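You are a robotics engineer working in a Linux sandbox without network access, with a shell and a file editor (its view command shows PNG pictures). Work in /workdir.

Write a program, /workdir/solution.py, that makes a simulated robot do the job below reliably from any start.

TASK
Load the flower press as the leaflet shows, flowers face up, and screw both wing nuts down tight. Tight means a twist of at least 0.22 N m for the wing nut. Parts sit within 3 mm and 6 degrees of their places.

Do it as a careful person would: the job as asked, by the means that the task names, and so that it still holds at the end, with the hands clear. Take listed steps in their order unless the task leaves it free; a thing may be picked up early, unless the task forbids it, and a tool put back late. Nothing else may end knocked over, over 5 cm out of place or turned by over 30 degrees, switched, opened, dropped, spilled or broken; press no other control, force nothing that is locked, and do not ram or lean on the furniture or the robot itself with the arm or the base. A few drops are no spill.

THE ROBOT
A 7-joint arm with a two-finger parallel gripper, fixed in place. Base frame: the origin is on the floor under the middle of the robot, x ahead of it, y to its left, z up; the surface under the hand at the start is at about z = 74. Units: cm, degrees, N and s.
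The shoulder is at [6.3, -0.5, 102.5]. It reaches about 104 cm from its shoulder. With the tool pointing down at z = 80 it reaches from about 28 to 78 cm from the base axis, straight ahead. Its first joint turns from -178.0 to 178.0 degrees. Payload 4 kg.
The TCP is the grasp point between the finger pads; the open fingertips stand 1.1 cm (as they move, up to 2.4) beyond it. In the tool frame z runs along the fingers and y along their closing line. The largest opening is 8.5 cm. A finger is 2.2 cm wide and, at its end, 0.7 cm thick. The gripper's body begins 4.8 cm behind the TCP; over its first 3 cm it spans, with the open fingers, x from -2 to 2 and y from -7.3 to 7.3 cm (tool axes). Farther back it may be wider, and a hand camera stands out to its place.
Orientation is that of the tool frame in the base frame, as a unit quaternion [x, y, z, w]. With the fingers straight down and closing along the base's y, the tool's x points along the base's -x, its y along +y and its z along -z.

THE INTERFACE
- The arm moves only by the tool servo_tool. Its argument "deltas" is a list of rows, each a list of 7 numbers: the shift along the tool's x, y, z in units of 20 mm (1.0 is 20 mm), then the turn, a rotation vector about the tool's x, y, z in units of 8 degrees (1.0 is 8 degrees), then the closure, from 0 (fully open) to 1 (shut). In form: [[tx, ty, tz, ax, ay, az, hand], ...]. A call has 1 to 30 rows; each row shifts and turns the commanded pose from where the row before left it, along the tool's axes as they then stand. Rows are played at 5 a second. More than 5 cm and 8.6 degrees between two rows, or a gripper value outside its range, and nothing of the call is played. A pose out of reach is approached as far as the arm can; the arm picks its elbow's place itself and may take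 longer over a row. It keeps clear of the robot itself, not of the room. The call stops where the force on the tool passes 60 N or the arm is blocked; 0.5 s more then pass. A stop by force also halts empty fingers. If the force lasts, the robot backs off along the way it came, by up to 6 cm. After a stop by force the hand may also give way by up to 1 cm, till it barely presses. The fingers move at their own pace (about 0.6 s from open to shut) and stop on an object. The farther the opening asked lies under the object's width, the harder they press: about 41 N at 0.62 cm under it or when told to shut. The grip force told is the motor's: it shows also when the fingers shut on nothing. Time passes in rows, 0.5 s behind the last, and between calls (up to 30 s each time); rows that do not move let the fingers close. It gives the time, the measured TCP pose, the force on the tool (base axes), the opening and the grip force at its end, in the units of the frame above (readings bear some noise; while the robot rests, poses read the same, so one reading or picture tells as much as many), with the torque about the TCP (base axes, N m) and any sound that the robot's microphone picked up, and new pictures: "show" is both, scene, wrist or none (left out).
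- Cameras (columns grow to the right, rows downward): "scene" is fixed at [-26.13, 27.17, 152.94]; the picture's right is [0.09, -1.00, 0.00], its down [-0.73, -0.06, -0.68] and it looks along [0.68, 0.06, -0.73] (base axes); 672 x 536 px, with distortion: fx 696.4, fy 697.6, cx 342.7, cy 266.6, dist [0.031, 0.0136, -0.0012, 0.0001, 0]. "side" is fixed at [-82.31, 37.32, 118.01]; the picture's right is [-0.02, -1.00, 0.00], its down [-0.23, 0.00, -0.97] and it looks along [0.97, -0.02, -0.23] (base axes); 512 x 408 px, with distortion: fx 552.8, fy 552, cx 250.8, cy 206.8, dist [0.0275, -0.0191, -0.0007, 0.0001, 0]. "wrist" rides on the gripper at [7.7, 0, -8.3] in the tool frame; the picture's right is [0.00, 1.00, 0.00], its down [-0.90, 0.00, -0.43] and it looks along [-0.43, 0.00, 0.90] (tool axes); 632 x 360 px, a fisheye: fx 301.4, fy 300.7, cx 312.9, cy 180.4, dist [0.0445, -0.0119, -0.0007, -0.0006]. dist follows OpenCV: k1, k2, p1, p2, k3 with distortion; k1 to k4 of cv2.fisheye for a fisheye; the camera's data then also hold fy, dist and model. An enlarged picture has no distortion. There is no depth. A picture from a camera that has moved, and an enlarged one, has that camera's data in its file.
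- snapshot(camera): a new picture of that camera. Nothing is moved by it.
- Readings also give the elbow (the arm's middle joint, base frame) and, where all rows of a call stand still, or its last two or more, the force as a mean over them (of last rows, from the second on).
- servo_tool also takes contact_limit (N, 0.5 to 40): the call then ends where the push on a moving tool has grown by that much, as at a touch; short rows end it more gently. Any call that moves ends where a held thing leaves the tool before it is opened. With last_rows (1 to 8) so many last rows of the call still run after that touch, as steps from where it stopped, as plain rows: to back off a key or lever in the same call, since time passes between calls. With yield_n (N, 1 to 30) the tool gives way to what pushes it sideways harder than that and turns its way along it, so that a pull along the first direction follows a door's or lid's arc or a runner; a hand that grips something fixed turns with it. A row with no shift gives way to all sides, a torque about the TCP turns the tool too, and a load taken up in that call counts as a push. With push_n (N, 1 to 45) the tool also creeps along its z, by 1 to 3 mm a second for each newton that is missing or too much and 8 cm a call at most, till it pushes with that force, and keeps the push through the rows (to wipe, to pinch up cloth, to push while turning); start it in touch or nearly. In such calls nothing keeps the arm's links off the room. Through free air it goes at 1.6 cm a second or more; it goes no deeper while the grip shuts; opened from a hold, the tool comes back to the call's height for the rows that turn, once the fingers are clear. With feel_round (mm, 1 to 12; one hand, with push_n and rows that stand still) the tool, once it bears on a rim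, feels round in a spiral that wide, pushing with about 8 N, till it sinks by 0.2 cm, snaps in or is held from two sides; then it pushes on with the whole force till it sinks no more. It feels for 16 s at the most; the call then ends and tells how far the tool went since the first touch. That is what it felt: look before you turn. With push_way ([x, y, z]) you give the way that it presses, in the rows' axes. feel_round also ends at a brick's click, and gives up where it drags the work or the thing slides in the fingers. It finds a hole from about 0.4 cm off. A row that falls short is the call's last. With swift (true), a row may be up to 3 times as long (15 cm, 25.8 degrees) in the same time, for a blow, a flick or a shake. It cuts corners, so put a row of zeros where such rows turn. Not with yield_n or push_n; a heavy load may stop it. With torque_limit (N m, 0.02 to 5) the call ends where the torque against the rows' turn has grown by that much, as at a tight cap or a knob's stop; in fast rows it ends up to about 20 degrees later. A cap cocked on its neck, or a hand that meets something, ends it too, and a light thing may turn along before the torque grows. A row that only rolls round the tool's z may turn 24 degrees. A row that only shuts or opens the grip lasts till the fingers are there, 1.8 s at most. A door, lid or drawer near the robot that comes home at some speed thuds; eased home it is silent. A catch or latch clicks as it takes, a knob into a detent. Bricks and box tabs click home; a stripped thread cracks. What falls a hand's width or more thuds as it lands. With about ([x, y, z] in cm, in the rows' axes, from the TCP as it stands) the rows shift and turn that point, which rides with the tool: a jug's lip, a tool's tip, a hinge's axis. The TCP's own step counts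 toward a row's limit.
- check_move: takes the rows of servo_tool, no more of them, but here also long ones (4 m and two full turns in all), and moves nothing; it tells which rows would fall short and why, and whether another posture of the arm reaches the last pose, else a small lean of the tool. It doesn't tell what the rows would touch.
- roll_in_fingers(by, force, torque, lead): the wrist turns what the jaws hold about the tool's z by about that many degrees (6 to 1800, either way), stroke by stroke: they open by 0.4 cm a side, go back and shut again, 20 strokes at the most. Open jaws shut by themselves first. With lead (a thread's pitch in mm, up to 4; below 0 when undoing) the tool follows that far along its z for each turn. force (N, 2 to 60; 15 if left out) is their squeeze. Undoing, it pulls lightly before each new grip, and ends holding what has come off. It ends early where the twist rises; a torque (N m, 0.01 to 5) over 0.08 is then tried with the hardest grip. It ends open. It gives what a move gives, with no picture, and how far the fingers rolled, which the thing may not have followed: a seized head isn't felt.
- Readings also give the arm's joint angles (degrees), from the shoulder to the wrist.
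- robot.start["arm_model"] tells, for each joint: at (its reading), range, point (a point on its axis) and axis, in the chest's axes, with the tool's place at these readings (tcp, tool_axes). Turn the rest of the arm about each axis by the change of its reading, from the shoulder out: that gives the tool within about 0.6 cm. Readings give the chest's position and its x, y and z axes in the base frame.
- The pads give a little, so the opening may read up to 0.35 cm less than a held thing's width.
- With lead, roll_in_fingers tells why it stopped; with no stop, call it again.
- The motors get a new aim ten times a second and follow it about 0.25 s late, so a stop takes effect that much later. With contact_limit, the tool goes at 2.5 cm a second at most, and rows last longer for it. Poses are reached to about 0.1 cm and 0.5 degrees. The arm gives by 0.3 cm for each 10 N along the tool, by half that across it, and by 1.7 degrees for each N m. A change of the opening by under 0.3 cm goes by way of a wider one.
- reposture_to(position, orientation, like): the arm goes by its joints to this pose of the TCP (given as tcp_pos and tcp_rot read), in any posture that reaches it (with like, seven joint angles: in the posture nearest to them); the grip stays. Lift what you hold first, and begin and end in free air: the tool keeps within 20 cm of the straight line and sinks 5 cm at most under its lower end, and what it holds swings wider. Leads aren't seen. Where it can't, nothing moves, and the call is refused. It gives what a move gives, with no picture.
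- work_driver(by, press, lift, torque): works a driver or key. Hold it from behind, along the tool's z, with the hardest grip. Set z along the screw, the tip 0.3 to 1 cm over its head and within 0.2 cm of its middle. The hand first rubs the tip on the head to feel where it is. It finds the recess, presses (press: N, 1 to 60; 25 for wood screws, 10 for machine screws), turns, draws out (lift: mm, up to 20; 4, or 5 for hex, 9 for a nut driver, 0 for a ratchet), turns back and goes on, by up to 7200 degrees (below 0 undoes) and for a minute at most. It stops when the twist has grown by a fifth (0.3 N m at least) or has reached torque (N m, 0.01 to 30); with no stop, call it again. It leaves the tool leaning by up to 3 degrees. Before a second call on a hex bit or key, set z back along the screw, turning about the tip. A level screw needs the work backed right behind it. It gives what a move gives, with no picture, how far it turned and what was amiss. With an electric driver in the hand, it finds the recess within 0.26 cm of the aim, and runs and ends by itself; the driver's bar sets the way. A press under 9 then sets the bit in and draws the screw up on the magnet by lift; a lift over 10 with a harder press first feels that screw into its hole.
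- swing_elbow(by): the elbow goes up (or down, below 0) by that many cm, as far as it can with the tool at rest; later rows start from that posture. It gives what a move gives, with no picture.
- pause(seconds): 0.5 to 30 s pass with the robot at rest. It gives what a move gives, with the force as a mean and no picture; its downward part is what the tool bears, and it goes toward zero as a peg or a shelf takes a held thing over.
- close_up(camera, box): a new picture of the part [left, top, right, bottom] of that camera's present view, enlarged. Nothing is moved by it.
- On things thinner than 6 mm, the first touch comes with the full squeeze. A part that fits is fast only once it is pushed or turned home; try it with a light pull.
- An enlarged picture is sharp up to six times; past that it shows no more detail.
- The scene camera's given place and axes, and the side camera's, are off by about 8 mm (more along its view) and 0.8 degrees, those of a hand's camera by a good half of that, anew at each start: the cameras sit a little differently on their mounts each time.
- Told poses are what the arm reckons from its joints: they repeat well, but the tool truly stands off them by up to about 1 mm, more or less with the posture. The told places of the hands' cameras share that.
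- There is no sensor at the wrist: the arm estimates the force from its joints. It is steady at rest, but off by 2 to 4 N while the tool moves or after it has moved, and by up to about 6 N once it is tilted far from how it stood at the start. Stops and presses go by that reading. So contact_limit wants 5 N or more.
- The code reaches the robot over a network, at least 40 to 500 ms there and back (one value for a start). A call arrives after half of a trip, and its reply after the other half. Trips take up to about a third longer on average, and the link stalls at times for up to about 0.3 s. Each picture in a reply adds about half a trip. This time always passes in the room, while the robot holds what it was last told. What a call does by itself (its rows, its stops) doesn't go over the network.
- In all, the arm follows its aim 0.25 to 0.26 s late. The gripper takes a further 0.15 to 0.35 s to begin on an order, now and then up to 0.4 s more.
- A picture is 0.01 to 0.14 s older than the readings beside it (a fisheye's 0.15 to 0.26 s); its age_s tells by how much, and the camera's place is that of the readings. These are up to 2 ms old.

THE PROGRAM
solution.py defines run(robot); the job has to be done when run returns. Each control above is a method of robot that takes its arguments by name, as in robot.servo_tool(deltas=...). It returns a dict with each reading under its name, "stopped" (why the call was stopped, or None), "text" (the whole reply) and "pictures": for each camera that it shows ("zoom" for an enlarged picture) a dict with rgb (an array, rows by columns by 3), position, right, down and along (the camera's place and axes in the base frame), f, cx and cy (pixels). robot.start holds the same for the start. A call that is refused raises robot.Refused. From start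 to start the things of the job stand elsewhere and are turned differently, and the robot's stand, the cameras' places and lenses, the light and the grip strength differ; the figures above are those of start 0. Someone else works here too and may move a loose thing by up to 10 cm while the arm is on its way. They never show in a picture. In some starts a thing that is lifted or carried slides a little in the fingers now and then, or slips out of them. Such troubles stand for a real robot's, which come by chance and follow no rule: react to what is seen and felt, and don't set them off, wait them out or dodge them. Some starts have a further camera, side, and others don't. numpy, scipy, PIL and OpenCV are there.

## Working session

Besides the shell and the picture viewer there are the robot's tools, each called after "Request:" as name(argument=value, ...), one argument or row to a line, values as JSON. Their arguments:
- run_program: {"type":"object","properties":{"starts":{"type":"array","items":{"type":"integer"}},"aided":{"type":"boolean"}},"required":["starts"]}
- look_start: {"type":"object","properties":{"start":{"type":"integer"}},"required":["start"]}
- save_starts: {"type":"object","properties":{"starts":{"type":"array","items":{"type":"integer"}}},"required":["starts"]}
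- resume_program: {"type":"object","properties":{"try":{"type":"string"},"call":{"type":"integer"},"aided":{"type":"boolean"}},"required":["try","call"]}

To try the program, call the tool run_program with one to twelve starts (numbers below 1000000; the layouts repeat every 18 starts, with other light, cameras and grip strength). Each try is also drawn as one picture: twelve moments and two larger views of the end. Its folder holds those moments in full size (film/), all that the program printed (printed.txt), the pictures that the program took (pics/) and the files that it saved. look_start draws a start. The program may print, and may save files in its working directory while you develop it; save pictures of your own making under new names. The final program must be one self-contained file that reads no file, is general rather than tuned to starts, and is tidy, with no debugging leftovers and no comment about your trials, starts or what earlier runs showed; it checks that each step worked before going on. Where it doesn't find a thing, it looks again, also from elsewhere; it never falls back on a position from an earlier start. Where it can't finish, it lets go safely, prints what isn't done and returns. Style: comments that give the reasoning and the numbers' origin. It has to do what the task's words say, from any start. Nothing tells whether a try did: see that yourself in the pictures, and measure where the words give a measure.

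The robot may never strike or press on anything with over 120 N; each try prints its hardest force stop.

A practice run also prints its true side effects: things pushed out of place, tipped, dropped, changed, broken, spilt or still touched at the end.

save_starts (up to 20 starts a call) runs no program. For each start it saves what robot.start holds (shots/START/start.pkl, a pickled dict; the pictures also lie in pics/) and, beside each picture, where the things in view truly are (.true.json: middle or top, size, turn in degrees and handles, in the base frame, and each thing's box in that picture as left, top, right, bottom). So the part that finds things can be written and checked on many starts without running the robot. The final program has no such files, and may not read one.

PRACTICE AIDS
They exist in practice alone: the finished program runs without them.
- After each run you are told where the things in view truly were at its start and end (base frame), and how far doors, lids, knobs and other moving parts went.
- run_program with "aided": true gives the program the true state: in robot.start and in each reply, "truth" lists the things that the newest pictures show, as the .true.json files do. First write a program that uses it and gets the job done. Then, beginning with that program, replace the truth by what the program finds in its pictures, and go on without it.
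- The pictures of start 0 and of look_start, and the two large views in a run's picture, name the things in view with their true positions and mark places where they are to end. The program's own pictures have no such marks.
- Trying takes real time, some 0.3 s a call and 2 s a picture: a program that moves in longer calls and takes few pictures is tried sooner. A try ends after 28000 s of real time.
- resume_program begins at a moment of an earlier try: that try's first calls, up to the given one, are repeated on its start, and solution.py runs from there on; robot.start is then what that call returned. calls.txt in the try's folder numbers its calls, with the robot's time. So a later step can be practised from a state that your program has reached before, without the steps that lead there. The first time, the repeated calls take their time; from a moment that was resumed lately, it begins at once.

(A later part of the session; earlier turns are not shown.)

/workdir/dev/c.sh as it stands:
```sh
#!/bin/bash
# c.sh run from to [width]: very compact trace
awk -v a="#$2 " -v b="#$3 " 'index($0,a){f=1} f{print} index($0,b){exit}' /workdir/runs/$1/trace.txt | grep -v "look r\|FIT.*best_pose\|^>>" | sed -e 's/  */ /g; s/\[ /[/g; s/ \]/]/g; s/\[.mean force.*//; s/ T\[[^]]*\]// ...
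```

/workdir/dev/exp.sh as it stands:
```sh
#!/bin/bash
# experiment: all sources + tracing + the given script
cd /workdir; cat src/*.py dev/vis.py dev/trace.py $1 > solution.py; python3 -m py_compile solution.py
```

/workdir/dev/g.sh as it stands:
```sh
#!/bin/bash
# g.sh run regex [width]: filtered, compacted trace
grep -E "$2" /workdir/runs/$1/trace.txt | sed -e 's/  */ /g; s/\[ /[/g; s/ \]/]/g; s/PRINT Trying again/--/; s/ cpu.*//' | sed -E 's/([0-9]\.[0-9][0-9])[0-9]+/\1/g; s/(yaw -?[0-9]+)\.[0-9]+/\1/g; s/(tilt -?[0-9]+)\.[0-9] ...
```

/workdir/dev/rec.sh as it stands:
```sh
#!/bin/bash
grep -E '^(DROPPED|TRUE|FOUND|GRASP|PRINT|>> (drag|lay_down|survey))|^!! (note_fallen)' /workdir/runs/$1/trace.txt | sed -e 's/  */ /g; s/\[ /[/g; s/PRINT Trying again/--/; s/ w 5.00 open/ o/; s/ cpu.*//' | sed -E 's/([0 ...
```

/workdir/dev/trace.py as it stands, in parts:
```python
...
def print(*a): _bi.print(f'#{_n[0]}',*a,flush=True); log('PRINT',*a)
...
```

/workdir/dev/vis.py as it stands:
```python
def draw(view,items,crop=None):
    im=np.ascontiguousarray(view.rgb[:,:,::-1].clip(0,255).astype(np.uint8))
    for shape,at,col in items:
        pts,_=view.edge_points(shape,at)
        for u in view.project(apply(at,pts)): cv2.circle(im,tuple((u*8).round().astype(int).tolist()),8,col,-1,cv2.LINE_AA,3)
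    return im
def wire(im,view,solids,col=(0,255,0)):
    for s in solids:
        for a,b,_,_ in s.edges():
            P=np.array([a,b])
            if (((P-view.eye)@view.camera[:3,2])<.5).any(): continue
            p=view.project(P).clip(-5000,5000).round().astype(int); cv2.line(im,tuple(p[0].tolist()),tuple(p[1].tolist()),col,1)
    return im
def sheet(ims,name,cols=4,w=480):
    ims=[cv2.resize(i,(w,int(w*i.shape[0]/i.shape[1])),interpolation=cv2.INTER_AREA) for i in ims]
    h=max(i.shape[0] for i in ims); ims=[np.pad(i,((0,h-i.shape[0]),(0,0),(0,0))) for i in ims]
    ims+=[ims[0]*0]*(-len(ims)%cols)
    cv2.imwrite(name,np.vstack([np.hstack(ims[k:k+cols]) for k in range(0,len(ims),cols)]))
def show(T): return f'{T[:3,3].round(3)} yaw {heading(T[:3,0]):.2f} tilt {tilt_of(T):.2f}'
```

```bash
cd /workdir; (echo "DROP=RINGS+('wing nut',); UPTO=14; EARLIEST=0.15"; cat dev/inject.py) > tmp/x1.py; dev/exp.sh tmp/x1.py
```

```text
(no output)
```

Request:
run_program(
  starts=[201,202,204,206,207,213],
  aided=true,
)

```text
start 201: the program ran to its end; ended at 1793 s after 902 calls; force stops 0; side effects: none; picture: runs/050_start201/film.png
truly, at the start (base frame, cm): felt pad middle [14.3, 49.6, 76.2], turned -45.0 degrees; yellow flower card middle [51.8, 23.5, 76.1], turned -45.0 degrees; felt pad middle [19.9, 55.3, 76.2], turned -45.0 degrees; blue flower card middle [46.1, 17.8, 76.1], turned -45.0 degrees; felt pad middle [25.6, 61.0, 76.2], turned -45.0 degrees; pink flower card middle [57.4, 29.1, 76.1], turned -45.0 degrees; felt pad middle [31.3, 66.6, 76.2], turned -45.0 degrees; press lid middle [63.1, 34.8, 76.5], turned -45.0 degrees; rubber buffer middle [45.5, 31.6, 75.6], turned -67.0 degrees; washer middle [34.1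, 41.6, 76.2], turned 135.0 degrees; rubber buffer middle [31.5, 25.8, 74.4], turned -36.0 degrees; washer middle [38.0, 37.6, 76.2], turned 135.0 degrees; wing nut middle [26.7, 29.9, 74.9], turned -17.0 degrees; wing nut middle [22.1, 34.8, 75.1], turned 25.0 degrees; press base middle [42.8, 46.3, 78.5], turned -45.0 degrees
truly, at the end (base frame, cm): felt pad middle [42.8, 46.3, 78.9], turned -44.0 degrees; yellow flower card middle [42.9, 46.2, 77.1], turned -45.0 degrees; felt pad middle [42.8, 46.3, 78.2], turned -45.0 degrees; blue flower card middle [42.8, 46.3, 77.8], turned -45.0 degrees; felt pad middle [42.8, 46.3, 76.8], turned -45.0 degrees; pink flower card middle [42.8, 46.3, 78.5], turned -45.0 degrees; felt pad middle [42.8, 46.3, 77.5], turned -44.0 degrees; press lid middle [42.8, 46.3, 79.6], turned -44.0 degrees; rubber buffer middle [47.0, 42.2, 80.5], turned -28.0 degrees; washer middle [38.6, 50.4, 81.0], turned 144.0 degrees; rubber buffer middle [38.6, 50.4, 80.5], turned -42.0 degrees; washer middle [47.0, 42.2, 81.0], turned 141.0 degrees; wing nut middle [38.6, 50.5, 82.0], turned 133.0 degrees; wing nut middle [52.1, 51.2, 75.8], turned -92.0 degrees; press base middle [42.8, 46.3, 78.5], turned -45.0 degrees; press board middle [46.3, 49.9, 75.1], turned -45.0 degrees
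#222 Trying again: the arm stopped short (None).
#285 Trying again: the arm stopped short (None).
#337 Trying again: the washer has slipped from the fingers.
#376 Trying again: the fingers did not close on the washer.
#417 Trying again: the fingers did not close on the washer.
#494 Trying again: the arm stopped short (None).
#550 Trying again: the arm stopped short (None).
#697 Trying again: the wing nut has slipped from the fingers.
#731 Trying again: there was no room to take the wing nut.
#755 Trying again: there was no room to take the wing nut.
#779 Trying again: there was no room to take the wing nut.
#804 Trying again: there was no room to take the wing nut.
#828 Trying again: there was no room to take the wing nut.
#852 Trying again: there was no room to take the wing nut.
#877 Trying again: there was no room to take the wing nut.
#901 STOPPED there was no room to take the wing nut 13
#902 end cpu 233

start 202: the program ran to its end; ended at 1857 s after 905 calls; force stops 0; side effects: none; picture: runs/050_start202/film.png
truly, at the start (base frame, cm): felt pad middle [17.8, 39.0, 76.2], turned -45.0 degrees; yellow flower card middle [55.3, 12.9, 76.1], turned -45.0 degrees; felt pad middle [23.5, 44.7, 76.2], turned -45.0 degrees; blue flower card middle [49.6, 7.2, 76.1], turned -45.0 degrees; felt pad middle [29.1, 50.3, 76.2], turned -45.0 degrees; pink flower card middle [61.0, 18.5, 76.1], turned -45.0 degrees; felt pad middle [34.8, 56.0, 76.2], turned -45.0 degrees; press lid middle [66.6, 24.2, 76.5], turned -45.0 degrees; rubber buffer middle [57.4, 36.6, 75.6], turned -126.0 degrees; washer middle [37.6, 31.0, 76.2], turned 135.0 degrees; rubber buffer middle [52.5, 37.5, 75.6], turned 160.0 degrees; washer middle [41.6, 27.0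, 76.2], turned 135.0 degrees; wing nut middle [34.9, 40.6, 76.1], turned -51.0 degrees; wing nut middle [25.6, 27.2, 76.1], turned 89.0 degrees; press base middle [46.3, 35.7, 78.5], turned -45.0 degrees; press board middle [49.9, 39.2, 75.1], turned -45.0 degrees
truly, at the end (base frame, cm): felt pad middle [46.2, 35.7, 78.9], turned -45.0 degrees; yellow flower card middle [46.2, 35.7, 77.1], turned -45.0 degrees; felt pad middle [46.3, 35.7, 78.2], turned -45.0 degrees; blue flower card middle [46.3, 35.7, 77.8], turned -45.0 degrees; felt pad middle [46.2, 35.7, 76.8], turned -45.0 degrees; pink flower card middle [46.2, 35.7, 78.5], turned -45.0 degrees; felt pad middle [46.2, 35.8, 77.5], turned -45.0 degrees; press lid middle [46.3, 35.7, 79.6], turned -45.0 degrees; rubber buffer middle [50.4, 31.6, 80.5], turned -122.0 degrees; washer middle [42.1, 39.9, 81.0], turned -103.0 degrees; rubber buffer middle [42.1, 39.9, 80.5], turned 96.0 degrees; washer middle [50.4, 31.5, 81.0], turned 61.0 degrees; wing nut middle [42.1, 39.9, 82.0], turned 135.0 degrees; wing nut middle [50.4, 31.5, 82.0], turned -118.0 degrees; press base middle [46.2, 35.7, 78.5], turned -45.0 degrees; press board middle [49.8, 39.3, 75.1], turned -45.0 degrees
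#135 Trying again: the arm stopped short (stopped in row 9: the held thing left the tool; the commanded pose is now the measured one).
#163 Trying again: the blue card has slipped from the fingers.
#279 Trying again: the arm stopped short (stopped in row 11: the held thing left the tool; the commanded pose is now the measured one).
#329 Trying again: the buffer has slipped from the fingers.
#402 Trying again: the arm stopped short (None).
#463 Trying again: the arm stopped short (None).
#516 Trying again: the washer has slipped from the fingers.
#548 Trying again: the fingers did not close on the washer.
#608 Trying again: the arm stopped short (None).
#635 Trying again: the wing nut is no longer where it was.
#775 Trying again: the wing nut has slipped from the fingers.
#905 end cpu 287

start 204: the program ran to its end; ended at 1220 s after 557 calls; force stops 0; side effects: none; picture: runs/050_start204/film.png
truly, at the start (base frame, cm): felt pad middle [24.9, 32.0, 76.2], turned -45.0 degrees; yellow flower card middle [62.4, 5.8, 76.1], turned -45.0 degrees; felt pad middle [30.5, 37.6, 76.2], turned -45.0 degrees; blue flower card middle [56.7, 0.1, 76.1], turned -45.0 degrees; felt pad middle [36.2, 43.3, 76.2], turned -45.0 degrees; pink flower card middle [68.0, 11.5, 76.1], turned -45.0 degrees; felt pad middle [41.9, 48.9, 76.2], turned -45.0 degrees; press lid middle [73.7, 17.1, 76.5], turned -45.0 degrees; rubber buffer middle [54.6, 12.7, 75.6], turned 134.0 degrees; washer middle [44.7, 23.9, 76.2], turned 135.0 degrees; rubber buffer middle [45.5, 15.5, 75.6], turned -54.0 degrees; washer middle [48.6, 19.9, 76.2], turned 135.0 degrees; wing nut middle [42.8, 31.2, 76.1], turned 18.0 degrees; wing nut middle [45.5, 10.5, 76.1],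 turned -46.0 degrees; press base middle [53.4, 28.6, 78.5], turned -45.0 degrees
truly, at the end (base frame, cm): felt pad middle [53.3, 28.6, 78.8], turned -45.0 degrees; yellow flower card middle [53.3, 28.7, 77.1], turned -46.0 degrees; felt pad middle [53.4, 28.7, 78.1], turned -46.0 degrees; blue flower card middle [53.4, 28.7, 77.8], turned -45.0 degrees; felt pad middle [53.4, 28.6, 76.8], turned -46.0 degrees; pink flower card middle [53.3, 28.6, 78.5], turned -45.0 degrees; felt pad middle [53.3, 28.7, 77.5], turned -46.0 degrees; press lid middle [53.4, 28.7, 79.5], turned -46.0 degrees; rubber buffer middle [57.5, 24.5, 80.4], turned 149.0 degrees; washer middle [45.0, 34.0, 75.3], turned 18.0 degrees; rubber buffer middle [49.2, 32.8, 80.4], turned -32.0 degrees; washer middle [48.6, 19.9, 76.2], turned 135.0 degrees; wing nut middle [42.8, 31.2, 76.1], turned 18.0 degrees; wing nut middle [45.5, 10.5, 76.1], turned -46.0 degrees; press base middle [53.4, 28.7, 78.5], turned -45.0 degrees; press board middle [56.9, 32.2, 75.1], turned -45.0 degrees
#226 Trying again: the arm stopped short (None).
#278 Trying again: the arm stopped short (None).
#329 Trying again: the washer has slipped from the fingers.
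#361 Trying again: there was no room to take the washer.
#385 Trying again: there was no room to take the washer.
#421 Trying again: there was no room to take the washer.
#445 Trying again: there was no room to take the washer.
#469 Trying again: there was no room to take the washer.
#506 Trying again: there was no room to take the washer.
#532 Trying again: there was no room to take the washer.
#556 STOPPED there was no room to take the washer 10
#557 end cpu 203

start 206: the program ran to its end; ended at 1729 s after 867 calls; force stops 0; side effects: none; picture: runs/050_start206/film.png
truly, at the start (base frame, cm): felt pad middle [17.8, 39.0, 76.2], turned -45.0 degrees; yellow flower card middle [55.3, 12.9, 76.1], turned -45.0 degrees; felt pad middle [23.5, 44.7, 76.2], turned -45.0 degrees; blue flower card middle [49.6, 7.2, 76.1], turned -45.0 degrees; felt pad middle [29.1, 50.3, 76.2], turned -45.0 degrees; pink flower card middle [61.0, 18.5, 76.1], turned -45.0 degrees; felt pad middle [34.8, 56.0, 76.2], turned -45.0 degrees; press lid middle [66.6, 24.2, 76.5], turned -45.0 degrees; rubber buffer middle [36.0, 25.7, 75.6], turned 16.0 degrees; washer middle [37.6, 31.0, 76.2], turned 135.0 degrees; rubber buffer middle [48.4, 45.0, 75.6], turned 128.0 degrees; washer middle [41.6, 27.0, 76.2], turned 135.0 degrees; wing nut middle [49.3, 22.6, 76.1], turned 77.0 degrees; wing nut middle [54.0, 26.5, 76.1], turned 11.0 degrees; press base middle [46.3, 35.7, 78.5], turned -45.0 degrees; press board middle [49.9, 39.2, 75.1], turned -45.0 degrees
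truly, at the end (base frame, cm): felt pad middle [46.3, 35.8, 78.9], turned -45.0 degrees; yellow flower card middle [46.3, 35.7, 77.1], turned -44.0 degrees; felt pad middle [46.3, 35.7, 78.2], turned -44.0 degrees; blue flower card middle [46.4, 35.7, 77.8], turned -44.0 degrees; felt pad middle [46.3, 35.7, 76.8], turned -44.0 degrees; pink flower card middle [46.4, 35.7, 78.5], turned -45.0 degrees; felt pad middle [46.3, 35.7, 77.5], turned -44.0 degrees; press lid middle [46.3, 35.8, 79.6], turned -44.0 degrees; rubber buffer middle [50.5, 31.7, 80.5], turned 7.0 degrees; washer middle [42.1, 39.8, 81.0], turned 146.0 degrees; rubber buffer middle [42.1, 39.9, 80.5], turned -21.0 degrees; washer middle [50.5, 31.7, 81.0], turned -63.0 degrees; wing nut middle [42.1, 39.9, 82.0], turned 136.0 degrees; wing nut middle [50.5, 31.6, 82.0], turned -48.0 degrees; press base middle [46.3, 35.7, 78.5], turned -44.0 degrees; press board middle [49.9, 39.3, 75.1], turned -45.0 degrees
#246 Trying again: the buffer has slipped from the fingers.
#300 Trying again: the buffer has slipped from the fingers.
#357 Trying again: the washer has slipped from the fingers.
#410 Trying again: the washer has slipped from the fingers.
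#453 Trying again: the fingers did not close on the washer.
#507 Trying again: the wing nut has slipped from the fingers.
#645 Trying again: the arm stopped short (None).
#699 Trying again: the wing nut has slipped from the fingers.
#731 Trying again: the arm stopped short (stopped in row 11: the held thing left the tool; the commanded pose is now the measured one).
#867 end cpu 204

start 207: the program ran to its end; ended at 1447 s after 784 calls; force stops 0; side effects: none; picture: runs/050_start207/film.png
truly, at the start (base frame, cm): felt pad middle [17.8, 53.2, 76.2], turned -45.0 degrees; yellow flower card middle [55.3, 27.0, 76.1], turned -45.0 degrees; felt pad middle [23.5, 58.8, 76.2], turned -45.0 degrees; blue flower card middle [49.6, 21.4, 76.1], turned -45.0 degrees; felt pad middle [29.1, 64.5, 76.2], turned -45.0 degrees; pink flower card middle [61.0, 32.7, 76.1], turned -45.0 degrees; felt pad middle [34.8, 70.1, 76.2], turned -45.0 degrees; press lid middle [66.6, 38.3, 76.5], turned -45.0 degrees; rubber buffer middle [58.7, 49.6, 75.6], turned 128.0 degrees; washer middle [37.6, 45.1, 76.2], turned 135.0 degrees; rubber buffer middle [26.7, 45.0, 75.6], turned -173.0 degrees; washer middle [41.6, 41.2, 76.2], turned 135.0 degrees; wing nut middle [45.0, 61.7, 76.1], turned -26.0 degrees; wing nut middle [41.2, 35.5, 76.1], turned 169.0 degrees
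truly, at the end (base frame, cm): felt pad middle [46.2, 49.9, 78.8], turned -45.0 degrees; yellow flower card middle [46.2, 49.9, 77.1], turned -45.0 degrees; felt pad middle [46.2, 49.9, 78.1], turned -45.0 degrees; blue flower card middle [46.3, 49.8, 77.8], turned -45.0 degrees; felt pad middle [46.2, 49.8, 76.8], turned -45.0 degrees; pink flower card middle [46.3, 49.9, 78.5], turned -45.0 degrees; felt pad middle [46.2, 49.8, 77.5], turned -45.0 degrees; press lid middle [46.2, 49.9, 79.5], turned -45.0 degrees; rubber buffer middle [42.1, 54.0, 80.4], turned 9.0 degrees; washer middle [50.4, 45.6, 80.9], turned 144.0 degrees; rubber buffer middle [50.4, 45.7, 80.4], turned 151.0 degrees; washer middle [42.1, 54.1, 80.9], turned 130.0 degrees; wing nut middle [41.1, 57.8, 75.8], turned -77.0 degrees; wing nut middle [41.2, 35.5, 76.1], turned 169.0 degrees; press base middle [46.2, 49.8, 78.5], turned -45.0 degrees; press board middle [49.9, 53.4, 75.1], turned -45.0 degrees
#224 Trying again: the buffer has slipped from the fingers.
#272 Trying again: the buffer is no longer where it was.
#318 Trying again: the buffer has slipped from the fingers.
#387 Trying again: the washer has slipped from the fingers.
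#450 Trying again: the fingers did not close on the washer.
#506 Trying again: the washer has slipped from the fingers.
#559 Trying again: the arm stopped short (None).
#595 Trying again: there was no room to take the wing nut.
#619 Trying again: there was no room to take the wing nut.
#647 Trying again: there was no room to take the wing nut.
#671 Trying again: there was no room to take the wing nut.
#695 Trying again: there was no room to take the wing nut.
#731 Trying again: there was no room to take the wing nut.
#759 Trying again: there was no room to take the wing nut.
#783 STOPPED there was no room to take the wing nut 12
#784 end cpu 204

start 213: the program ran to its end; ended at 2274 s after 1197 calls; force stops 0; side effects: none; picture: runs/050_start213/film.png
truly, at the start (base frame, cm): felt pad middle [17.8, 39.0, 76.2], turned -45.0 degrees; yellow flower card middle [55.3, 12.9, 76.1], turned -45.0 degrees; felt pad middle [23.5, 44.7, 76.2], turned -45.0 degrees; blue flower card middle [49.6, 7.2, 76.1], turned -45.0 degrees; felt pad middle [29.1, 50.3, 76.2], turned -45.0 degrees; pink flower card middle [61.0, 18.5, 76.1], turned -45.0 degrees; felt pad middle [34.8, 56.0, 76.2], turned -45.0 degrees; press lid middle [66.6, 24.2, 76.5], turned -45.0 degrees; rubber buffer middle [57.7, 36.9, 75.6], turned -85.0 degrees; washer middle [37.6, 31.0, 76.2], turned 135.0 degrees; rubber buffer middle [43.6, 49.2, 75.6], turned -168.0 degrees; washer middle [41.6, 27.0, 76.2], turned 135.0 degrees; wing nut middle [27.7, 25.9, 76.1], turned 144.0 degrees; wing nut middle [32.2, 28.0, 76.1], turned 78.0 degrees; press base middle [46.3, 35.7, 78.5], turned -45.0 degrees; press board middle [49.9, 39.2, 75.1], turned -45.0 degrees
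truly, at the end (base frame, cm): felt pad middle [46.2, 35.7, 78.8], turned -45.0 degrees; yellow flower card middle [46.3, 35.6, 77.1], turned -45.0 degrees; felt pad middle [46.3, 35.7, 78.1], turned -45.0 degrees; blue flower card middle [46.3, 35.7, 77.8], turned -45.0 degrees; felt pad middle [46.3, 35.7, 76.8], turned -45.0 degrees; pink flower card middle [46.3, 35.8, 78.5], turned -45.0 degrees; felt pad middle [46.4, 35.7, 77.5], turned -45.0 degrees; press lid middle [46.2, 35.8, 79.5], turned -45.0 degrees; rubber buffer middle [50.4, 31.6, 80.4], turned -115.0 degrees; washer middle [40.8, 34.3, 76.1], turned -84.0 degrees; rubber buffer middle [42.1, 39.9, 80.4], turned -127.0 degrees; washer middle [42.1, 39.9, 80.9], turned 143.0 degrees; wing nut middle [27.7, 25.9, 76.1], turned 144.0 degrees; wing nut middle [32.2, 28.0, 76.1], turned 78.0 degrees; linen cloth middle [86.2, 11.4, 75.6], its own corners [[98.1, 9.4, 74.1], [88.6, 11.9, 74.1], [76.6, 12.9, 74.1], [77.9, 3.1, 74.1]], 26% lying open; press base middle [46.3, 35.7, 78.5], turned -45.0 degrees
#233 Trying again: the buffer has slipped from the fingers.
#297 Trying again: the buffer has slipped from the fingers.
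#357 Trying again: the washer has slipped from the fingers.
#387 Trying again: the fingers did not close on the washer.
#424 Trying again: the washer has slipped from the fingers.
#469 Trying again: the fingers did not close on the washer.
#505 Trying again: the fingers did not close on the washer.
#536 Trying again: the washer has slipped from the fingers.
#581 Trying again: the arm stopped short (stopped in row 3: the held thing left the tool; the commanded pose is now the measured one).
#620 Trying again: the arm stopped short (stopped in row 3: the held thing left the tool; the commanded pose is now the measured one).
#711 Trying again: no washer is in sight.
#773 Trying again: a washer is not in sight.
#833 Trying again: a washer is not in sight.
#902 Trying again: a washer is not in sight.
#930 Trying again: there was no room to take the washer.
#995 Trying again: no washer is in sight.
#1059 Trying again: there was no room to take the washer.
#1127 Trying again: no washer is in sight.
#1196 STOPPED no washer is in sight 11
#1197 end cpu 411
```

```bash
cd /workdir; cat > tmp/s.py <<'EOF'
import glob,re,collections
c=collections.Counter(); n=0
for f in sorted(glob.glob('runs/03[347]_start*/trace.txt')+glob.glob('runs/04[69]_start*/trace.txt')):
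    name=None; n+=1; out=[]
    for l in open(f):
        if l.startswith('GRASP') and ' w ' in l: name=l.split(' w ')[0][6:]
        if l.startswith('PRINT Trying') and ('slipped' in l or 'left the tool' in l): c[name]+=1; out.append(name)
        if l.startswith('PRINT Trying') and 'no longer' in l: c['moved '+l.split('the ')[1].split(' is')[0]]+=1
    if out: print(f[5:-10],out)
print(n,c)
EOF
python tmp/s.py; for s in 201 204 207 213; do dev/g.sh 050_start$s "GRASP none" 120 | head -2; done; dev/rec.sh 050_start213 | grep -E "DROPPED washer|GRASP washer|TRUE washer|^--" | sed -n 1,32p | cut -c1-120
```

```text
034_start68 ['felt pad']
034_start71 ['yellow card', 'yellow card', 'lid', 'buffer']
037_start62 ['yellow card']
037_start78 ['pink card']
037_start80 ['pink card']
037_start83 ['pink card', 'buffer']
046_start100 ['wing nut']
046_start87 ['felt pad', 'wing nut']
046_start89 ['yellow card']
046_start94 ['blue card']
049_start96 ['yellow card', 'yellow card', 'yellow card']
60 Counter({'yellow card': 7, 'moved buffer': 4, 'moved lid': 3, 'moved wing nut': 3, 'pink card': 3, 'felt pad': 2, 'buffer': 2, 'wing nut': 2, 'moved yellow card': 1, 'lid': 1, 'blue card': 1})
GRASP none [2.47 9.37 0.67] yaw 133 tilt 90
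GRASP none [2.46 9.37 0.68] yaw 133 tilt 90
GRASP none [-9.65 -2.15 -0.00] yaw 45 tilt 0
GRASP none [-9.66 -2.15 0.00] yaw 45 tilt 0
GRASP none [-8.76 2.72 0.64] yaw -31 tilt 89
GRASP none [-8.75 2.76 0.68] yaw -32 tilt 89
GRASP none [36.15 6.16 -0.58] yaw -53 tilt 87
GRASP none [-1.39 -24.52 -1.09] yaw -0 tilt 89
--: the buffer has slipped from the fingers.
TRUE washer [-2.8 -9.5 1. ] tilt 0
TRUE washer [2.8 -9.5 1. ] tilt 0
--: the buffer has slipped from the fingers.
TRUE washer [-2.8 -9.5 1. ] tilt 0
TRUE washer [2.8 -9.5 1. ] tilt 0
GRASP washer w 1.9 open 3.0 tool [-2.7 -9.5 3.0 ] yaw 135.0 tilt 180.0 roll -46 in hand [-0. 0. 2.1] yaw 90.0 tilt 180.0
DROPPED washer 5 8 [-5.3 -0.3 8.2] yaw 39.8 tilt 0.2
--: the washer has slipped from the fingers.
TRUE washer [-4.5 -1.8 4.9] tilt 180
TRUE washer [2.8 -9.5 1. ] tilt 0
GRASP washer w 1.9 open 3.0 tool [-4.2 -2.4 7.2] yaw 105.0 tilt 138.0 roll -21 in hand [-1.1 -0. 2.2] yaw 66.7 tilt 138.
--: the fingers did not close on the washer.
TRUE washer [-4.5 -1.2 4.9] tilt 180
TRUE washer [2.8 -9.5 1. ] tilt 0
GRASP washer w 1.9 open 3.0 tool [-4.1 -1.8 7.3 ] yaw 120.0 tilt 138.0 roll -41 in hand [-1.1 0. 2.2] yaw 78.7 tilt 138.
--: the washer has slipped from the fingers.
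TRUE washer [-4.5 -1.3 4.9] tilt 180
TRUE washer [2.8 -9.5 1. ] tilt 0
GRASP washer w 1.9 open 3.0 tool [-4.0 -1.8 7.3] yaw 135.0 tilt 138.0 roll -57 in hand [-1.1 0. 2.2] yaw 90.0 tilt 138.0
--: the fingers did not close on the washer.
TRUE washer [-4.7 -1.4 4.9] tilt 180
TRUE washer [2.8 -9.5 1. ] tilt 0
GRASP washer w 1.9 open 3.0 tool [-5.0 -1.1 7.3] yaw -29.9 tilt 145.0 roll 119 in hand [-1.1 0. 2.2] yaw -77.6 tilt 145.
--: the fingers did not close on the washer.
TRUE washer [-4.7 -1.4 4.9] tilt 180
TRUE washer [2.8 -9.5 1. ] tilt 0
GRASP washer w 1.9 open 3.0 tool [-5.1 -0.8 7.2] yaw -44.9 tilt 138.0 roll 128 in hand [-1.1 0. 2.2] yaw -90.0 tilt 138.
--: the washer has slipped from the fingers.
TRUE washer [-4.5 -1.3 4.9] tilt 180
TRUE washer [2.8 -9.5 1. ] tilt 0
GRASP washer w 1.9 open 3.0 tool [-3.9 -1.5 7.3] yaw 150.0 tilt 138.0 roll -71 in hand [-1.1 0. 2.2] yaw 101.2 tilt 138.
```

```bash
cd /workdir; (echo "DROP=PLATES; UPTO=8; EARLIEST=0.05"; cat dev/inject.py) > tmp/x1.py; dev/exp.sh tmp/x1.py
```

```text
(no output)
```

Request:
run_program(
  starts=[216,221,224,228,231],
  aided=true,
)

```text
start 216: the program ran to its end; ended at 1415 s after 539 calls; force stops 0; side effects: none; picture: runs/051_start216/film.png
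truly, at the start (base frame, cm): felt pad middle [17.8, 39.0, 76.2], turned -45.0 degrees; yellow flower card middle [55.3, 12.9, 76.1], turned -45.0 degrees; felt pad middle [23.5, 44.7, 76.2], turned -45.0 degrees; blue flower card middle [49.6, 7.2, 76.1], turned -45.0 degrees; felt pad middle [29.1, 50.3, 76.2], turned -45.0 degrees; pink flower card middle [61.0, 18.5, 76.1], turned -45.0 degrees; felt pad middle [34.8, 56.0, 76.2], turned -45.0 degrees; press lid middle [66.6, 24.2, 76.5], turned -45.0 degrees; rubber buffer middle [23.9, 26.0, 74.9], turned 126.0 degrees; washer middle [37.6, 31.0, 76.2], turned 135.0 degrees; rubber buffer middle [48.9, 22.8, 75.6], turned -49.0 degrees; washer middle [41.6, 27.0, 76.2], turned 135.0 degrees; wing nut middle [34.6, 39.9, 76.1], turned 174.0 degrees; wing nut middle [36.6, 15.7, 76.1], turned -44.0 degrees; press base middle [46.3, 35.7, 78.5], turned -45.0 degrees; press board middle [49.9, 39.2, 75.1], turned -45.0 degrees
truly, at the end (base frame, cm): felt pad middle [17.8, 39.0, 76.2], turned -45.0 degrees; yellow flower card middle [46.3, 35.7, 77.1], turned -45.0 degrees; felt pad middle [46.4, 35.7, 78.2], turned -45.0 degrees; blue flower card middle [46.4, 35.6, 77.8], turned -45.0 degrees; felt pad middle [46.3, 35.7, 76.8], turned -45.0 degrees; pink flower card middle [49.2, 38.4, 77.1], turned -45.0 degrees; felt pad middle [46.4, 35.7, 77.5], turned -45.0 degrees; press lid middle [66.6, 24.2, 76.5], turned -45.0 degrees; rubber buffer middle [23.9, 26.0, 74.9], turned 126.0 degrees; washer middle [37.6, 31.0, 76.2], turned 135.0 degrees; rubber buffer middle [48.9, 22.8, 75.6], turned -48.0 degrees; washer middle [41.6, 27.0, 76.2], turned 135.0 degrees; wing nut middle [34.6, 39.9, 76.1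], turned 174.0 degrees; wing nut middle [36.6, 15.7, 76.1], turned -44.0 degrees; press base middle [46.4, 35.7, 78.5], turned -45.0 degrees; press board middle [49.9, 39.2, 75.1], turned -45.0 degrees
#56 Trying again: the arm stopped short (None).
#108 Trying again: the arm stopped short (None).
#141 Trying again: the arm stopped short (stopped in row 13: the held thing left the tool; the commanded pose is now the measured one).
#194 Trying again: the arm stopped short (None).
#223 Trying again: the fingers did not close on the felt pad.
#271 Trying again: the arm stopped short (None).
#322 Trying again: the felt pad has slipped from the fingers.
#336 Trying again: the pink card has slipped from the fingers.
#356 Trying again: there was no room to take the pink card.
#375 Trying again: there was no room to take the pink card.
#418 Trying again: there was no room to take the pink card.
#438 Trying again: there was no room to take the pink card.
#457 Trying again: there was no room to take the pink card.
#500 Trying again: there was no room to take the pink card.
#520 Trying again: there was no room to take the pink card.
#539 STOPPED there was no room to take the pink card 5
#539 end cpu 595

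start 221: the program ran to its end; ended at 785 s after 269 calls; force stops 1, the hardest at 86 N; side effects: none; picture: runs/051_start221/film.png
truly, at the start (base frame, cm): felt pad middle [28.4, 35.5, 76.2], turned -45.0 degrees; yellow flower card middle [65.9, 9.3, 76.1], turned -45.0 degrees; felt pad middle [34.1, 41.2, 76.2], turned -45.0 degrees; blue flower card middle [60.2, 3.7, 76.1], turned -45.0 degrees; felt pad middle [39.7, 46.8, 76.2], turned -45.0 degrees; pink flower card middle [71.6, 15.0, 76.1], turned -45.0 degrees; felt pad middle [45.4, 52.5, 76.2], turned -45.0 degrees; press lid middle [77.2, 20.6, 76.5], turned -45.0 degrees; rubber buffer middle [49.1, 39.3, 75.6], turned -25.0 degrees; washer middle [48.2, 27.4, 76.2], turned 135.0 degrees; rubber buffer middle [52.8, 19.2, 75.6], turned 145.0 degrees; washer middle [52.2, 23.5, 76.2], turned 135.0 degrees; wing nut middle [37.7, 24.8, 76.1], turned -141.0 degrees; wing nut middle [38.7, 18.0, 74.9], turned -85.0 degrees; press base middle [56.9, 32.2, 78.5], turned -45.0 degrees; press board middle [60.5, 35.7, 75.1], turned -45.0 degrees
truly, at the end (base frame, cm): felt pad middle [28.4, 35.5, 76.2], turned -45.0 degrees; yellow flower card middle [65.9, 9.3, 76.1], turned -45.0 degrees; felt pad middle [34.1, 41.2, 76.2], turned -45.0 degrees; blue flower card middle [60.2, 3.7, 76.1], turned -45.0 degrees; felt pad middle [45.2, 43.1, 82.7], turned 135.0 degrees; pink flower card middle [71.6, 15.0, 76.1], turned -45.0 degrees; felt pad middle [45.4, 52.5, 76.2], turned -45.0 degrees; press lid middle [77.2, 20.6, 76.5], turned -45.0 degrees; rubber buffer middle [49.1, 39.3, 75.6], turned -25.0 degrees; washer middle [48.2, 27.4, 76.2], turned 135.0 degrees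; rubber buffer middle [52.8, 19.2, 75.6], turned 145.0 degrees; washer middle [52.2, 23.5, 76.2], turned 135.0 degrees; wing nut middle [37.7, 24.8, 76.1], turned -141.0 degrees; wing nut middle [38.7, 18.0, 74.9], turned -85.0 degrees; press base middle [56.9, 32.2, 78.5], turned -45.0 degrees; press board middle [60.5, 35.7, 75.1], turned -45.0 degrees
#55 Trying again: the arm stopped short (None).
#82 Trying again: there was no room to take the felt pad.
#104 Trying again: the felt pad is no longer where it was.
#148 Trying again: there was no room to take the felt pad.
#168 Trying again: there was no room to take the felt pad.
#187 Trying again: there was no room to take the felt pad.
#230 Trying again: there was no room to take the felt pad.
#250 Trying again: there was no room to take the felt pad.
#269 STOPPED there was no room to take the felt pad 0
#269 end cpu 447

start 224: the program ran to its end; ended at 1412 s after 465 calls; force stops 0; side effects: none; picture: runs/051_start224/film.png
truly, at the start (base frame, cm): felt pad middle [17.8, 39.0, 76.2], turned -45.0 degrees; yellow flower card middle [55.3, 12.9, 76.1], turned -45.0 degrees; felt pad middle [23.5, 44.7, 76.2], turned -45.0 degrees; blue flower card middle [49.6, 7.2, 76.1], turned -45.0 degrees; felt pad middle [29.1, 50.3, 76.2], turned -45.0 degrees; pink flower card middle [61.0, 18.5, 76.1], turned -45.0 degrees; felt pad middle [34.8, 56.0, 76.2], turned -45.0 degrees; press lid middle [66.6, 24.2, 76.5], turned -45.0 degrees; rubber buffer middle [36.0, 25.7, 75.6], turned 16.0 degrees; washer middle [37.6, 31.0, 76.2], turned 135.0 degrees; rubber buffer middle [48.4, 45.0, 75.6], turned 128.0 degrees; washer middle [41.6, 27.0, 76.2], turned 135.0 degrees; wing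 nut middle [49.3, 22.6, 76.1], turned 77.0 degrees; wing nut middle [54.0, 26.5, 76.1], turned 11.0 degrees; press base middle [46.3, 35.7, 78.5], turned -45.0 degrees; press board middle [49.9, 39.2, 75.1], turned -45.0 degrees
truly, at the end (base frame, cm): felt pad middle [17.8, 39.0, 76.2], turned -45.0 degrees; yellow flower card middle [46.3, 35.6, 77.1], turned -45.0 degrees; felt pad middle [23.5, 44.7, 76.2], turned -45.0 degrees; blue flower card middle [46.2, 35.7, 77.8], turned -45.0 degrees; felt pad middle [46.2, 35.6, 76.8], turned -45.0 degrees; pink flower card middle [60.9, 18.4, 76.1], turned -45.0 degrees; felt pad middle [46.2, 35.7, 77.5], turned -45.0 degrees; press lid middle [66.8, 24.3, 76.5], turned -47.0 degrees; rubber buffer middle [36.0, 25.7, 75.6], turned 16.0 degrees; washer middle [37.6, 31.0, 76.2], turned 135.0 degrees; rubber buffer middle [48.4, 45.0, 75.6], turned 128.0 degrees; washer middle [41.6, 27.0, 76.2], turned 135.0 degrees; wing nut middle [49.3, 22.6, 76.1], turned 77.0 degrees; wing nut middle [54.0, 26.6, 76.1], turned 12.0 degrees; press base middle [46.3, 35.7, 78.5], turned -45.0 degrees; press board middle [49.9, 39.2, 75.1], turned -45.0 degrees
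#54 Trying again: the arm stopped short (None).
#107 Trying again: the arm stopped short (None).
#156 Trying again: the arm stopped short (None).
#208 Trying again: the arm stopped short (None).
#239 Trying again: the blue card has slipped from the fingers.
#272 Trying again: the blue card has slipped from the fingers.
#319 Trying again: the blue card is no longer where it was.
#342 Trying again: the blue card is no longer where it was.
#365 Trying again: the blue card is no longer where it was.
#418 Trying again: the fingers did not close on the blue card.
#441 Trying again: the blue card is no longer where it was.
#464 STOPPED the blue card is no longer where it was 3
#465 end cpu 479

start 228: the program ran to its end; ended at 1002 s after 449 calls; force stops 0; side effects: none; picture: runs/051_start228/film.png
truly, at the start (base frame, cm): felt pad middle [14.3, 42.6, 76.2], turned -45.0 degrees; yellow flower card middle [51.8, 16.4, 76.1], turned -45.0 degrees; felt pad middle [19.9, 48.2, 76.2], turned -45.0 degrees; blue flower card middle [46.1, 10.7, 76.1], turned -45.0 degrees; felt pad middle [25.6, 53.9, 76.2], turned -45.0 degrees; pink flower card middle [57.4, 22.1, 76.1], turned -45.0 degrees; felt pad middle [31.3, 59.5, 76.2], turned -45.0 degrees; press lid middle [63.1, 27.7, 76.5], turned -45.0 degrees; rubber buffer middle [33.0, 69.1, 75.6], turned 77.0 degrees; washer middle [34.1, 34.5, 76.2], turned 135.0 degrees; rubber buffer middle [70.2, 32.5, 75.6], turned -132.0 degrees; washer middle [38.0, 30.5, 76.2], turned 135.0 degrees; wing nut middle [49.7, 41.4, 76.1], turned 173.0 degrees; wing nut middle [28.9, 23.4, 76.1], turned -15.0 degrees; press base middle [42.8, 39.2, 78.5], turned -45.0 degrees; press board middle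 [46.3, 42.8, 75.1], turned -45.0 degrees
truly, at the end (base frame, cm): felt pad middle [42.7, 39.3, 78.8], turned -45.0 degrees; yellow flower card middle [42.7, 39.2, 77.1], turned -45.0 degrees; felt pad middle [42.6, 39.3, 78.1], turned -45.0 degrees; blue flower card middle [42.7, 39.2, 77.8], turned -45.0 degrees; felt pad middle [42.8, 39.2, 76.8], turned -44.0 degrees; pink flower card middle [42.6, 39.3, 78.5], turned -45.0 degrees; felt pad middle [42.7, 39.2, 77.5], turned -45.0 degrees; press lid middle [42.6, 39.3, 79.5], turned -45.0 degrees; rubber buffer middle [33.0, 69.1, 75.6], turned 77.0 degrees; washer middle [34.0, 34.5, 76.2], turned 135.0 degrees; rubber buffer middle [70.2, 32.5, 75.6], turned -132.0 degrees; washer middle [38.0, 30.5, 76.2], turned 135.0 degrees; wing nut middle [49.7, 41.4, 76.1], turned 173.0 degrees; wing nut middle [28.9, 23.4, 76.1], turned -15.0 degrees; press base middle [42.7, 39.3, 78.5], turned -45.0 degrees; press board middle [46.3, 42.8, 75.1], turned -45.0 degrees
#56 Trying again: the felt pad has slipped from the fingers.
#74 Trying again: the yellow card has slipped from the fingers.
#128 Trying again: the arm stopped short (None).
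#176 Trying again: the blue card has slipped from the fingers.
#226 Trying again: the arm stopped short (None).
#281 Trying again: the arm stopped short (None).
#345 Trying again: the arm stopped short (None).
#404 Trying again: the arm stopped short (None).
#449 end cpu 307

start 231: the program ran to its end; ended at 1809 s after 797 calls; force stops 0; side effects: none; picture: runs/051_start231/film.png
truly, at the start (base frame, cm): felt pad middle [17.8, 39.0, 76.2], turned -45.0 degrees; yellow flower card middle [55.3, 12.9, 76.1], turned -45.0 degrees; felt pad middle [23.5, 44.7, 76.2], turned -45.0 degrees; blue flower card middle [49.6, 7.2, 76.1], turned -45.0 degrees; felt pad middle [29.1, 50.3, 76.2], turned -45.0 degrees; pink flower card middle [61.0, 18.5, 76.1], turned -45.0 degrees; felt pad middle [34.8, 56.0, 76.2], turned -45.0 degrees; press lid middle [66.6, 24.2, 76.5], turned -45.0 degrees; rubber buffer middle [57.7, 36.9, 75.6], turned -85.0 degrees; washer middle [37.6, 31.0, 76.2], turned 135.0 degrees; rubber buffer middle [43.6, 49.2, 75.6], turned -168.0 degrees; washer middle [41.6, 27.0, 76.2], turned 135.0 degrees; wing nut middle [27.7, 25.9, 76.1], turned 144.0 degrees; wing nut middle [32.2, 28.0, 76.1], turned 78.0 degrees; press base middle [46.3, 35.7, 78.5], turned -45.0 degrees; press board middle [49.9, 39.2, 75.1], turned -45.0 degrees
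truly, at the end (base frame, cm): felt pad middle [46.4, 35.7, 78.8], turned -45.0 degrees; yellow flower card middle [46.3, 35.8, 77.1], turned -45.0 degrees; felt pad middle [46.3, 35.6, 78.1], turned -45.0 degrees; blue flower card middle [46.3, 35.7, 77.8], turned -44.0 degrees; felt pad middle [46.4, 35.7, 76.8], turned -44.0 degrees; pink flower card middle [46.3, 35.6, 78.5], turned -45.0 degrees; felt pad middle [46.2, 35.7, 77.5], turned -45.0 degrees; press lid middle [46.3, 35.8, 79.5], turned -44.0 degrees; rubber buffer middle [57.7, 36.9, 75.6], turned -85.0 degrees; washer middle [37.6, 31.0, 76.2], turned 135.0 degrees; rubber buffer middle [43.6, 49.2, 75.6], turned -168.0 degrees; washer middle [41.6, 27.0, 76.2], turned 135.0 degrees; wing nut middle [27.7, 25.9, 76.1], turned 144.0 degrees; wing nut middle [32.2, 28.0, 76.1], turned 78.0 degrees; press base middle [46.3, 35.7, 78.5], turned -45.0 degrees; press board middle [49.9, 39.2, 75.1], turned -45.0 degrees
#59 Trying again: the arm stopped short (None).
#106 Trying again: the arm stopped short (None).
#158 Trying again: the arm stopped short (None).
#229 Trying again: the felt pad does not go onto the studs.
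#282 Trying again: the arm stopped short (None).
#322 Trying again: the arm stopped short (stopped in row 7: the held thing left the tool; the commanded pose is now the measured one).
#376 Trying again: the arm stopped short (None).
#430 Trying again: the pink card has slipped from the fingers.
#478 Trying again: the felt pad has slipped from the fingers.
#530 Trying again: the lid has slipped from the fingers.
#610 Trying again: the lid does not go onto the studs.
#684 Trying again: the lid does not go onto the studs.
#741 Trying again: the lid has slipped from the fingers.
#797 end cpu 522
```

```bash
cd /workdir; dev/rec.sh 051_start221 | head -12; dev/c.sh 051_start221 50 84 170 | grep -v "settle\|^FIT.*look_in" | grep -B3 -A4 "force on\|DROPPED" | head -24; echo; dev/rec.sh 051_start216 | grep -A5 "DROPPED pink" | head; echo;  dev/g.sh 051_start224 "DROPPED blue|TRUE blue|FOUND blue|GRASP blue|check_seated blue card sh|LOOKS|PRINT" 130 | sed -n '/DROPPED blue/,$p' | head -34
```

```text
GRASP felt pad o 6.1 tool [-22.5 -1.7 2.5] yaw 179.9 tilt 180.0 roll -81 in hand [-0. 0. 1.6] yaw -180.0 tilt 180.0 next 0.0
DROPPED felt pad 10 16 [-3.2 -0.0 8.0] yaw -0.1 tilt 0.1
--: the arm stopped short (None).
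>> lay_down
TRUE felt pad [-16. -0.6 7.6] yaw 180.0 tilt 90
FOUND felt pad [-13.3 14.1 1.4] 217] yaw 0.2 tilt 27.9 [70, 82]
GRASP none [-13.2 14.2 1.2] yaw 0.2 tilt 27.9
--: there was no room to take the felt pad.
TRUE felt pad [-16. -0.6 7.6] yaw 180.0 tilt 90
FOUND felt pad [2.8 12.5 2.6] 69] yaw 18.5 tilt 25.0 [89, 101]
GRASP felt pad w 5.0 open 6.1 tool [-3.1 10.3 6.3] yaw -164.9 tilt 165.2 roll -116 in hand [-5.0 -0.0 5.4] yaw -180.0 tilt 140.3 next 0.0
--: the felt pad is no longer where it was.
 #53 _play n=5 p[39.83, 46.77, 79.14] F[-0.1, 0.5, -1.8] gap 4.99 6.3 
 #54 follow n=15 p[54.57, 34.35, 84.85] F[-0.4, 1.4, -1.0] gap 5.73 0.1 
 #55 _play n=3 p[54.54, 34.45, 84.85] F[0.5, 0.8, -1.7] gap 5.04 6.0 
DROPPED felt pad 10 16 [-3.25 -0.07 8.00] yaw -0.16 tilt 0.11
!! thread_on: the arm stopped short (None)
!! fit_next: the arm stopped short (None)
PRINT Trying again: the arm stopped short (None).
 #56 _play n=7 p[54.5, 34.45, 86.84] F[-0.6, 0.7, -2.6] gap 5.04 6.0 
 #58 _play n=16 p[44.1, 44.66, 86.13] F[0.3, 1.9, -1.3] gap 6.33 12.6 stopped in row 11: the force on the tool passed its limit at 86 N (the readings are from after the s
!! lay_down: the arm stopped short (stopped in row 11: the force on the tool passed its limit at 86 N (the readings are from after the stop)
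!! free_hand: the arm stopped short (stopped in row 11: the force on the tool passed its limit at 86 N (the readings are from after the stop)
 #59 _play n=30 {'contact_limit': 7} p[44.22, 44.71, 86.08] F[0.0, 0.5, 0.3] gap 6.33 9.3 stopped in row 4: the force on the tool changed by as much as was asked
 #60 _play n=1 p[44.25, 44.61, 86.09] F[1.0, 1.2, -0.7] gap 6.33 3.9 stopped in row 1: the held thing left the tool
 #61 _play n=7 p[44.21, 44.58, 89.09] F[0.7, -0.3, -1.9] gap 6.33 5.3 
 #62 _play n=1 p[44.25, 44.61, 89.11] F[1.0, -0.5, -1.2] gap 7.41 0.0 
 #63 _play n=6 p[44.12, 44.57, 91.58] F[0.8, 0.6, -0.9] gap 7.41 0.0 

DROPPED pink card 16 16 [0.2 0.1 8.1] yaw -0.1 tilt 0.3
--: the pink card has slipped from the fingers.
TRUE buffer [-9. -22.7 -0.2] tilt 90
TRUE buffer [11. -7.2 0.5] tilt 0
FOUND buffer [-8.9 -22.7 -0.3] tilt 90 [344, 356]
FOUND buffer [11. -7.3 0.4] tilt 0 [344, 356]

DROPPED blue card 11 21 [11.68 0.02 7.88] yaw -0 tilt 0
--: the arm stopped short (None).
FIT 83 check_seated blue card share 0.75 at [-0.01 0.02 2.67] yaw 0 tilt 0 moved [0.06 0.05 0.21] [-0.3 -0.3 0.1]
LOOKS [4.95 0.01 0.01 0.]
LOOKS [5.04 0.00 0.01 0.]
TRUE blue card [16. 1.7 1.1] yaw -2 tilt 19
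FOUND blue card [16. 1.7 1.] 78] yaw -1 tilt 18 [216, 228]
GRASP blue card w 4.99 open 6.09 tool [13.19 2.08 2.54] yaw -1 tilt 169 roll 75 in hand [2.85 0.01 1.70] yaw 0 tilt 172 next 0.0
--: the blue card has slipped from the fingers.
FIT 87 check_seated blue card share 0.80 at [-0.05 0.02 2.30] yaw 0 tilt 0 moved [-0.02 0.07 -0.16] [-0.1 -0.7 0.1]
LOOKS [4.79 0.02 0.03 0.]
LOOKS [5.10 0. 0.00 0.]
TRUE blue card [16. 3. 1.4] yaw -2 tilt 151
FOUND blue card [16. 3.1 1.4] 61] yaw -2 tilt 29 [247, 259]
GRASP blue card w 4.68 open 5.78 tool [9.64 3.25 2.30] yaw 177 tilt 174 roll -100 in hand [-6.39 0.05 1.05] yaw 180 tilt 156 next 
--: the blue card has slipped from the fingers.
FIT 92 check_seated blue card share 0.72 at [-0.02 -0.07 2.50] yaw 0 tilt 0 moved [-0.08 0.02 0.04] [-0.1 0. 0.2]
LOOKS [5.1 -0.20 -0.11 0.]
LOOKS [5.36 -0.17 -0.12 0.]
TRUE blue card [-0.2 -0. 2.7] yaw 0 tilt 180
FOUND blue card [-0.2 -0.1 4.] 59] yaw -0 tilt 13 [280, 292]
GRASP blue card w 5.00 open 6.10 tool [-0.37 0.07 5.52] yaw 179 tilt 170 roll -92 in hand [-0.01 -0. 1.69] yaw -180 tilt 174 next 
--: the blue card is no longer where it was.
FIT 138 check_seated blue card share 0.75 at [-0.04 -0.08 2.47] yaw 0 tilt 0 moved [-0.09 0.03 0.01] [-0. 0. 0.3]
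LOOKS [5.04 -0.20 -0.12 0.]
LOOKS [5.30 -0.17 -0.11 0.]
TRUE blue card [-0.2 -0. 2.7] yaw 0 tilt 180
FOUND blue card [-0.8 -0.1 2.6] .515] yaw 1 tilt 8 [327, 339]
GRASP blue card w 5.00 open 6.10 tool [-3.93 -0.20 4.67] yaw 1 tilt 178 roll 89 in hand [3.14 0. 2.16] yaw 0 tilt 171 next 0.0
--: the blue card is no longer where it was.
FIT 142 check_seated blue card share 0.91 at [-0.11 -0.09 2.47] yaw 0 tilt 0 moved [-0.09 0.03 0.01] [-0. -0. 0.3]
LOOKS [5.13 -0.18 -0.12 0.]
LOOKS [5.21 -0.17 -0.12 0.]
TRUE blue card [-0.2 -0. 2.7] yaw 0 tilt 180
```

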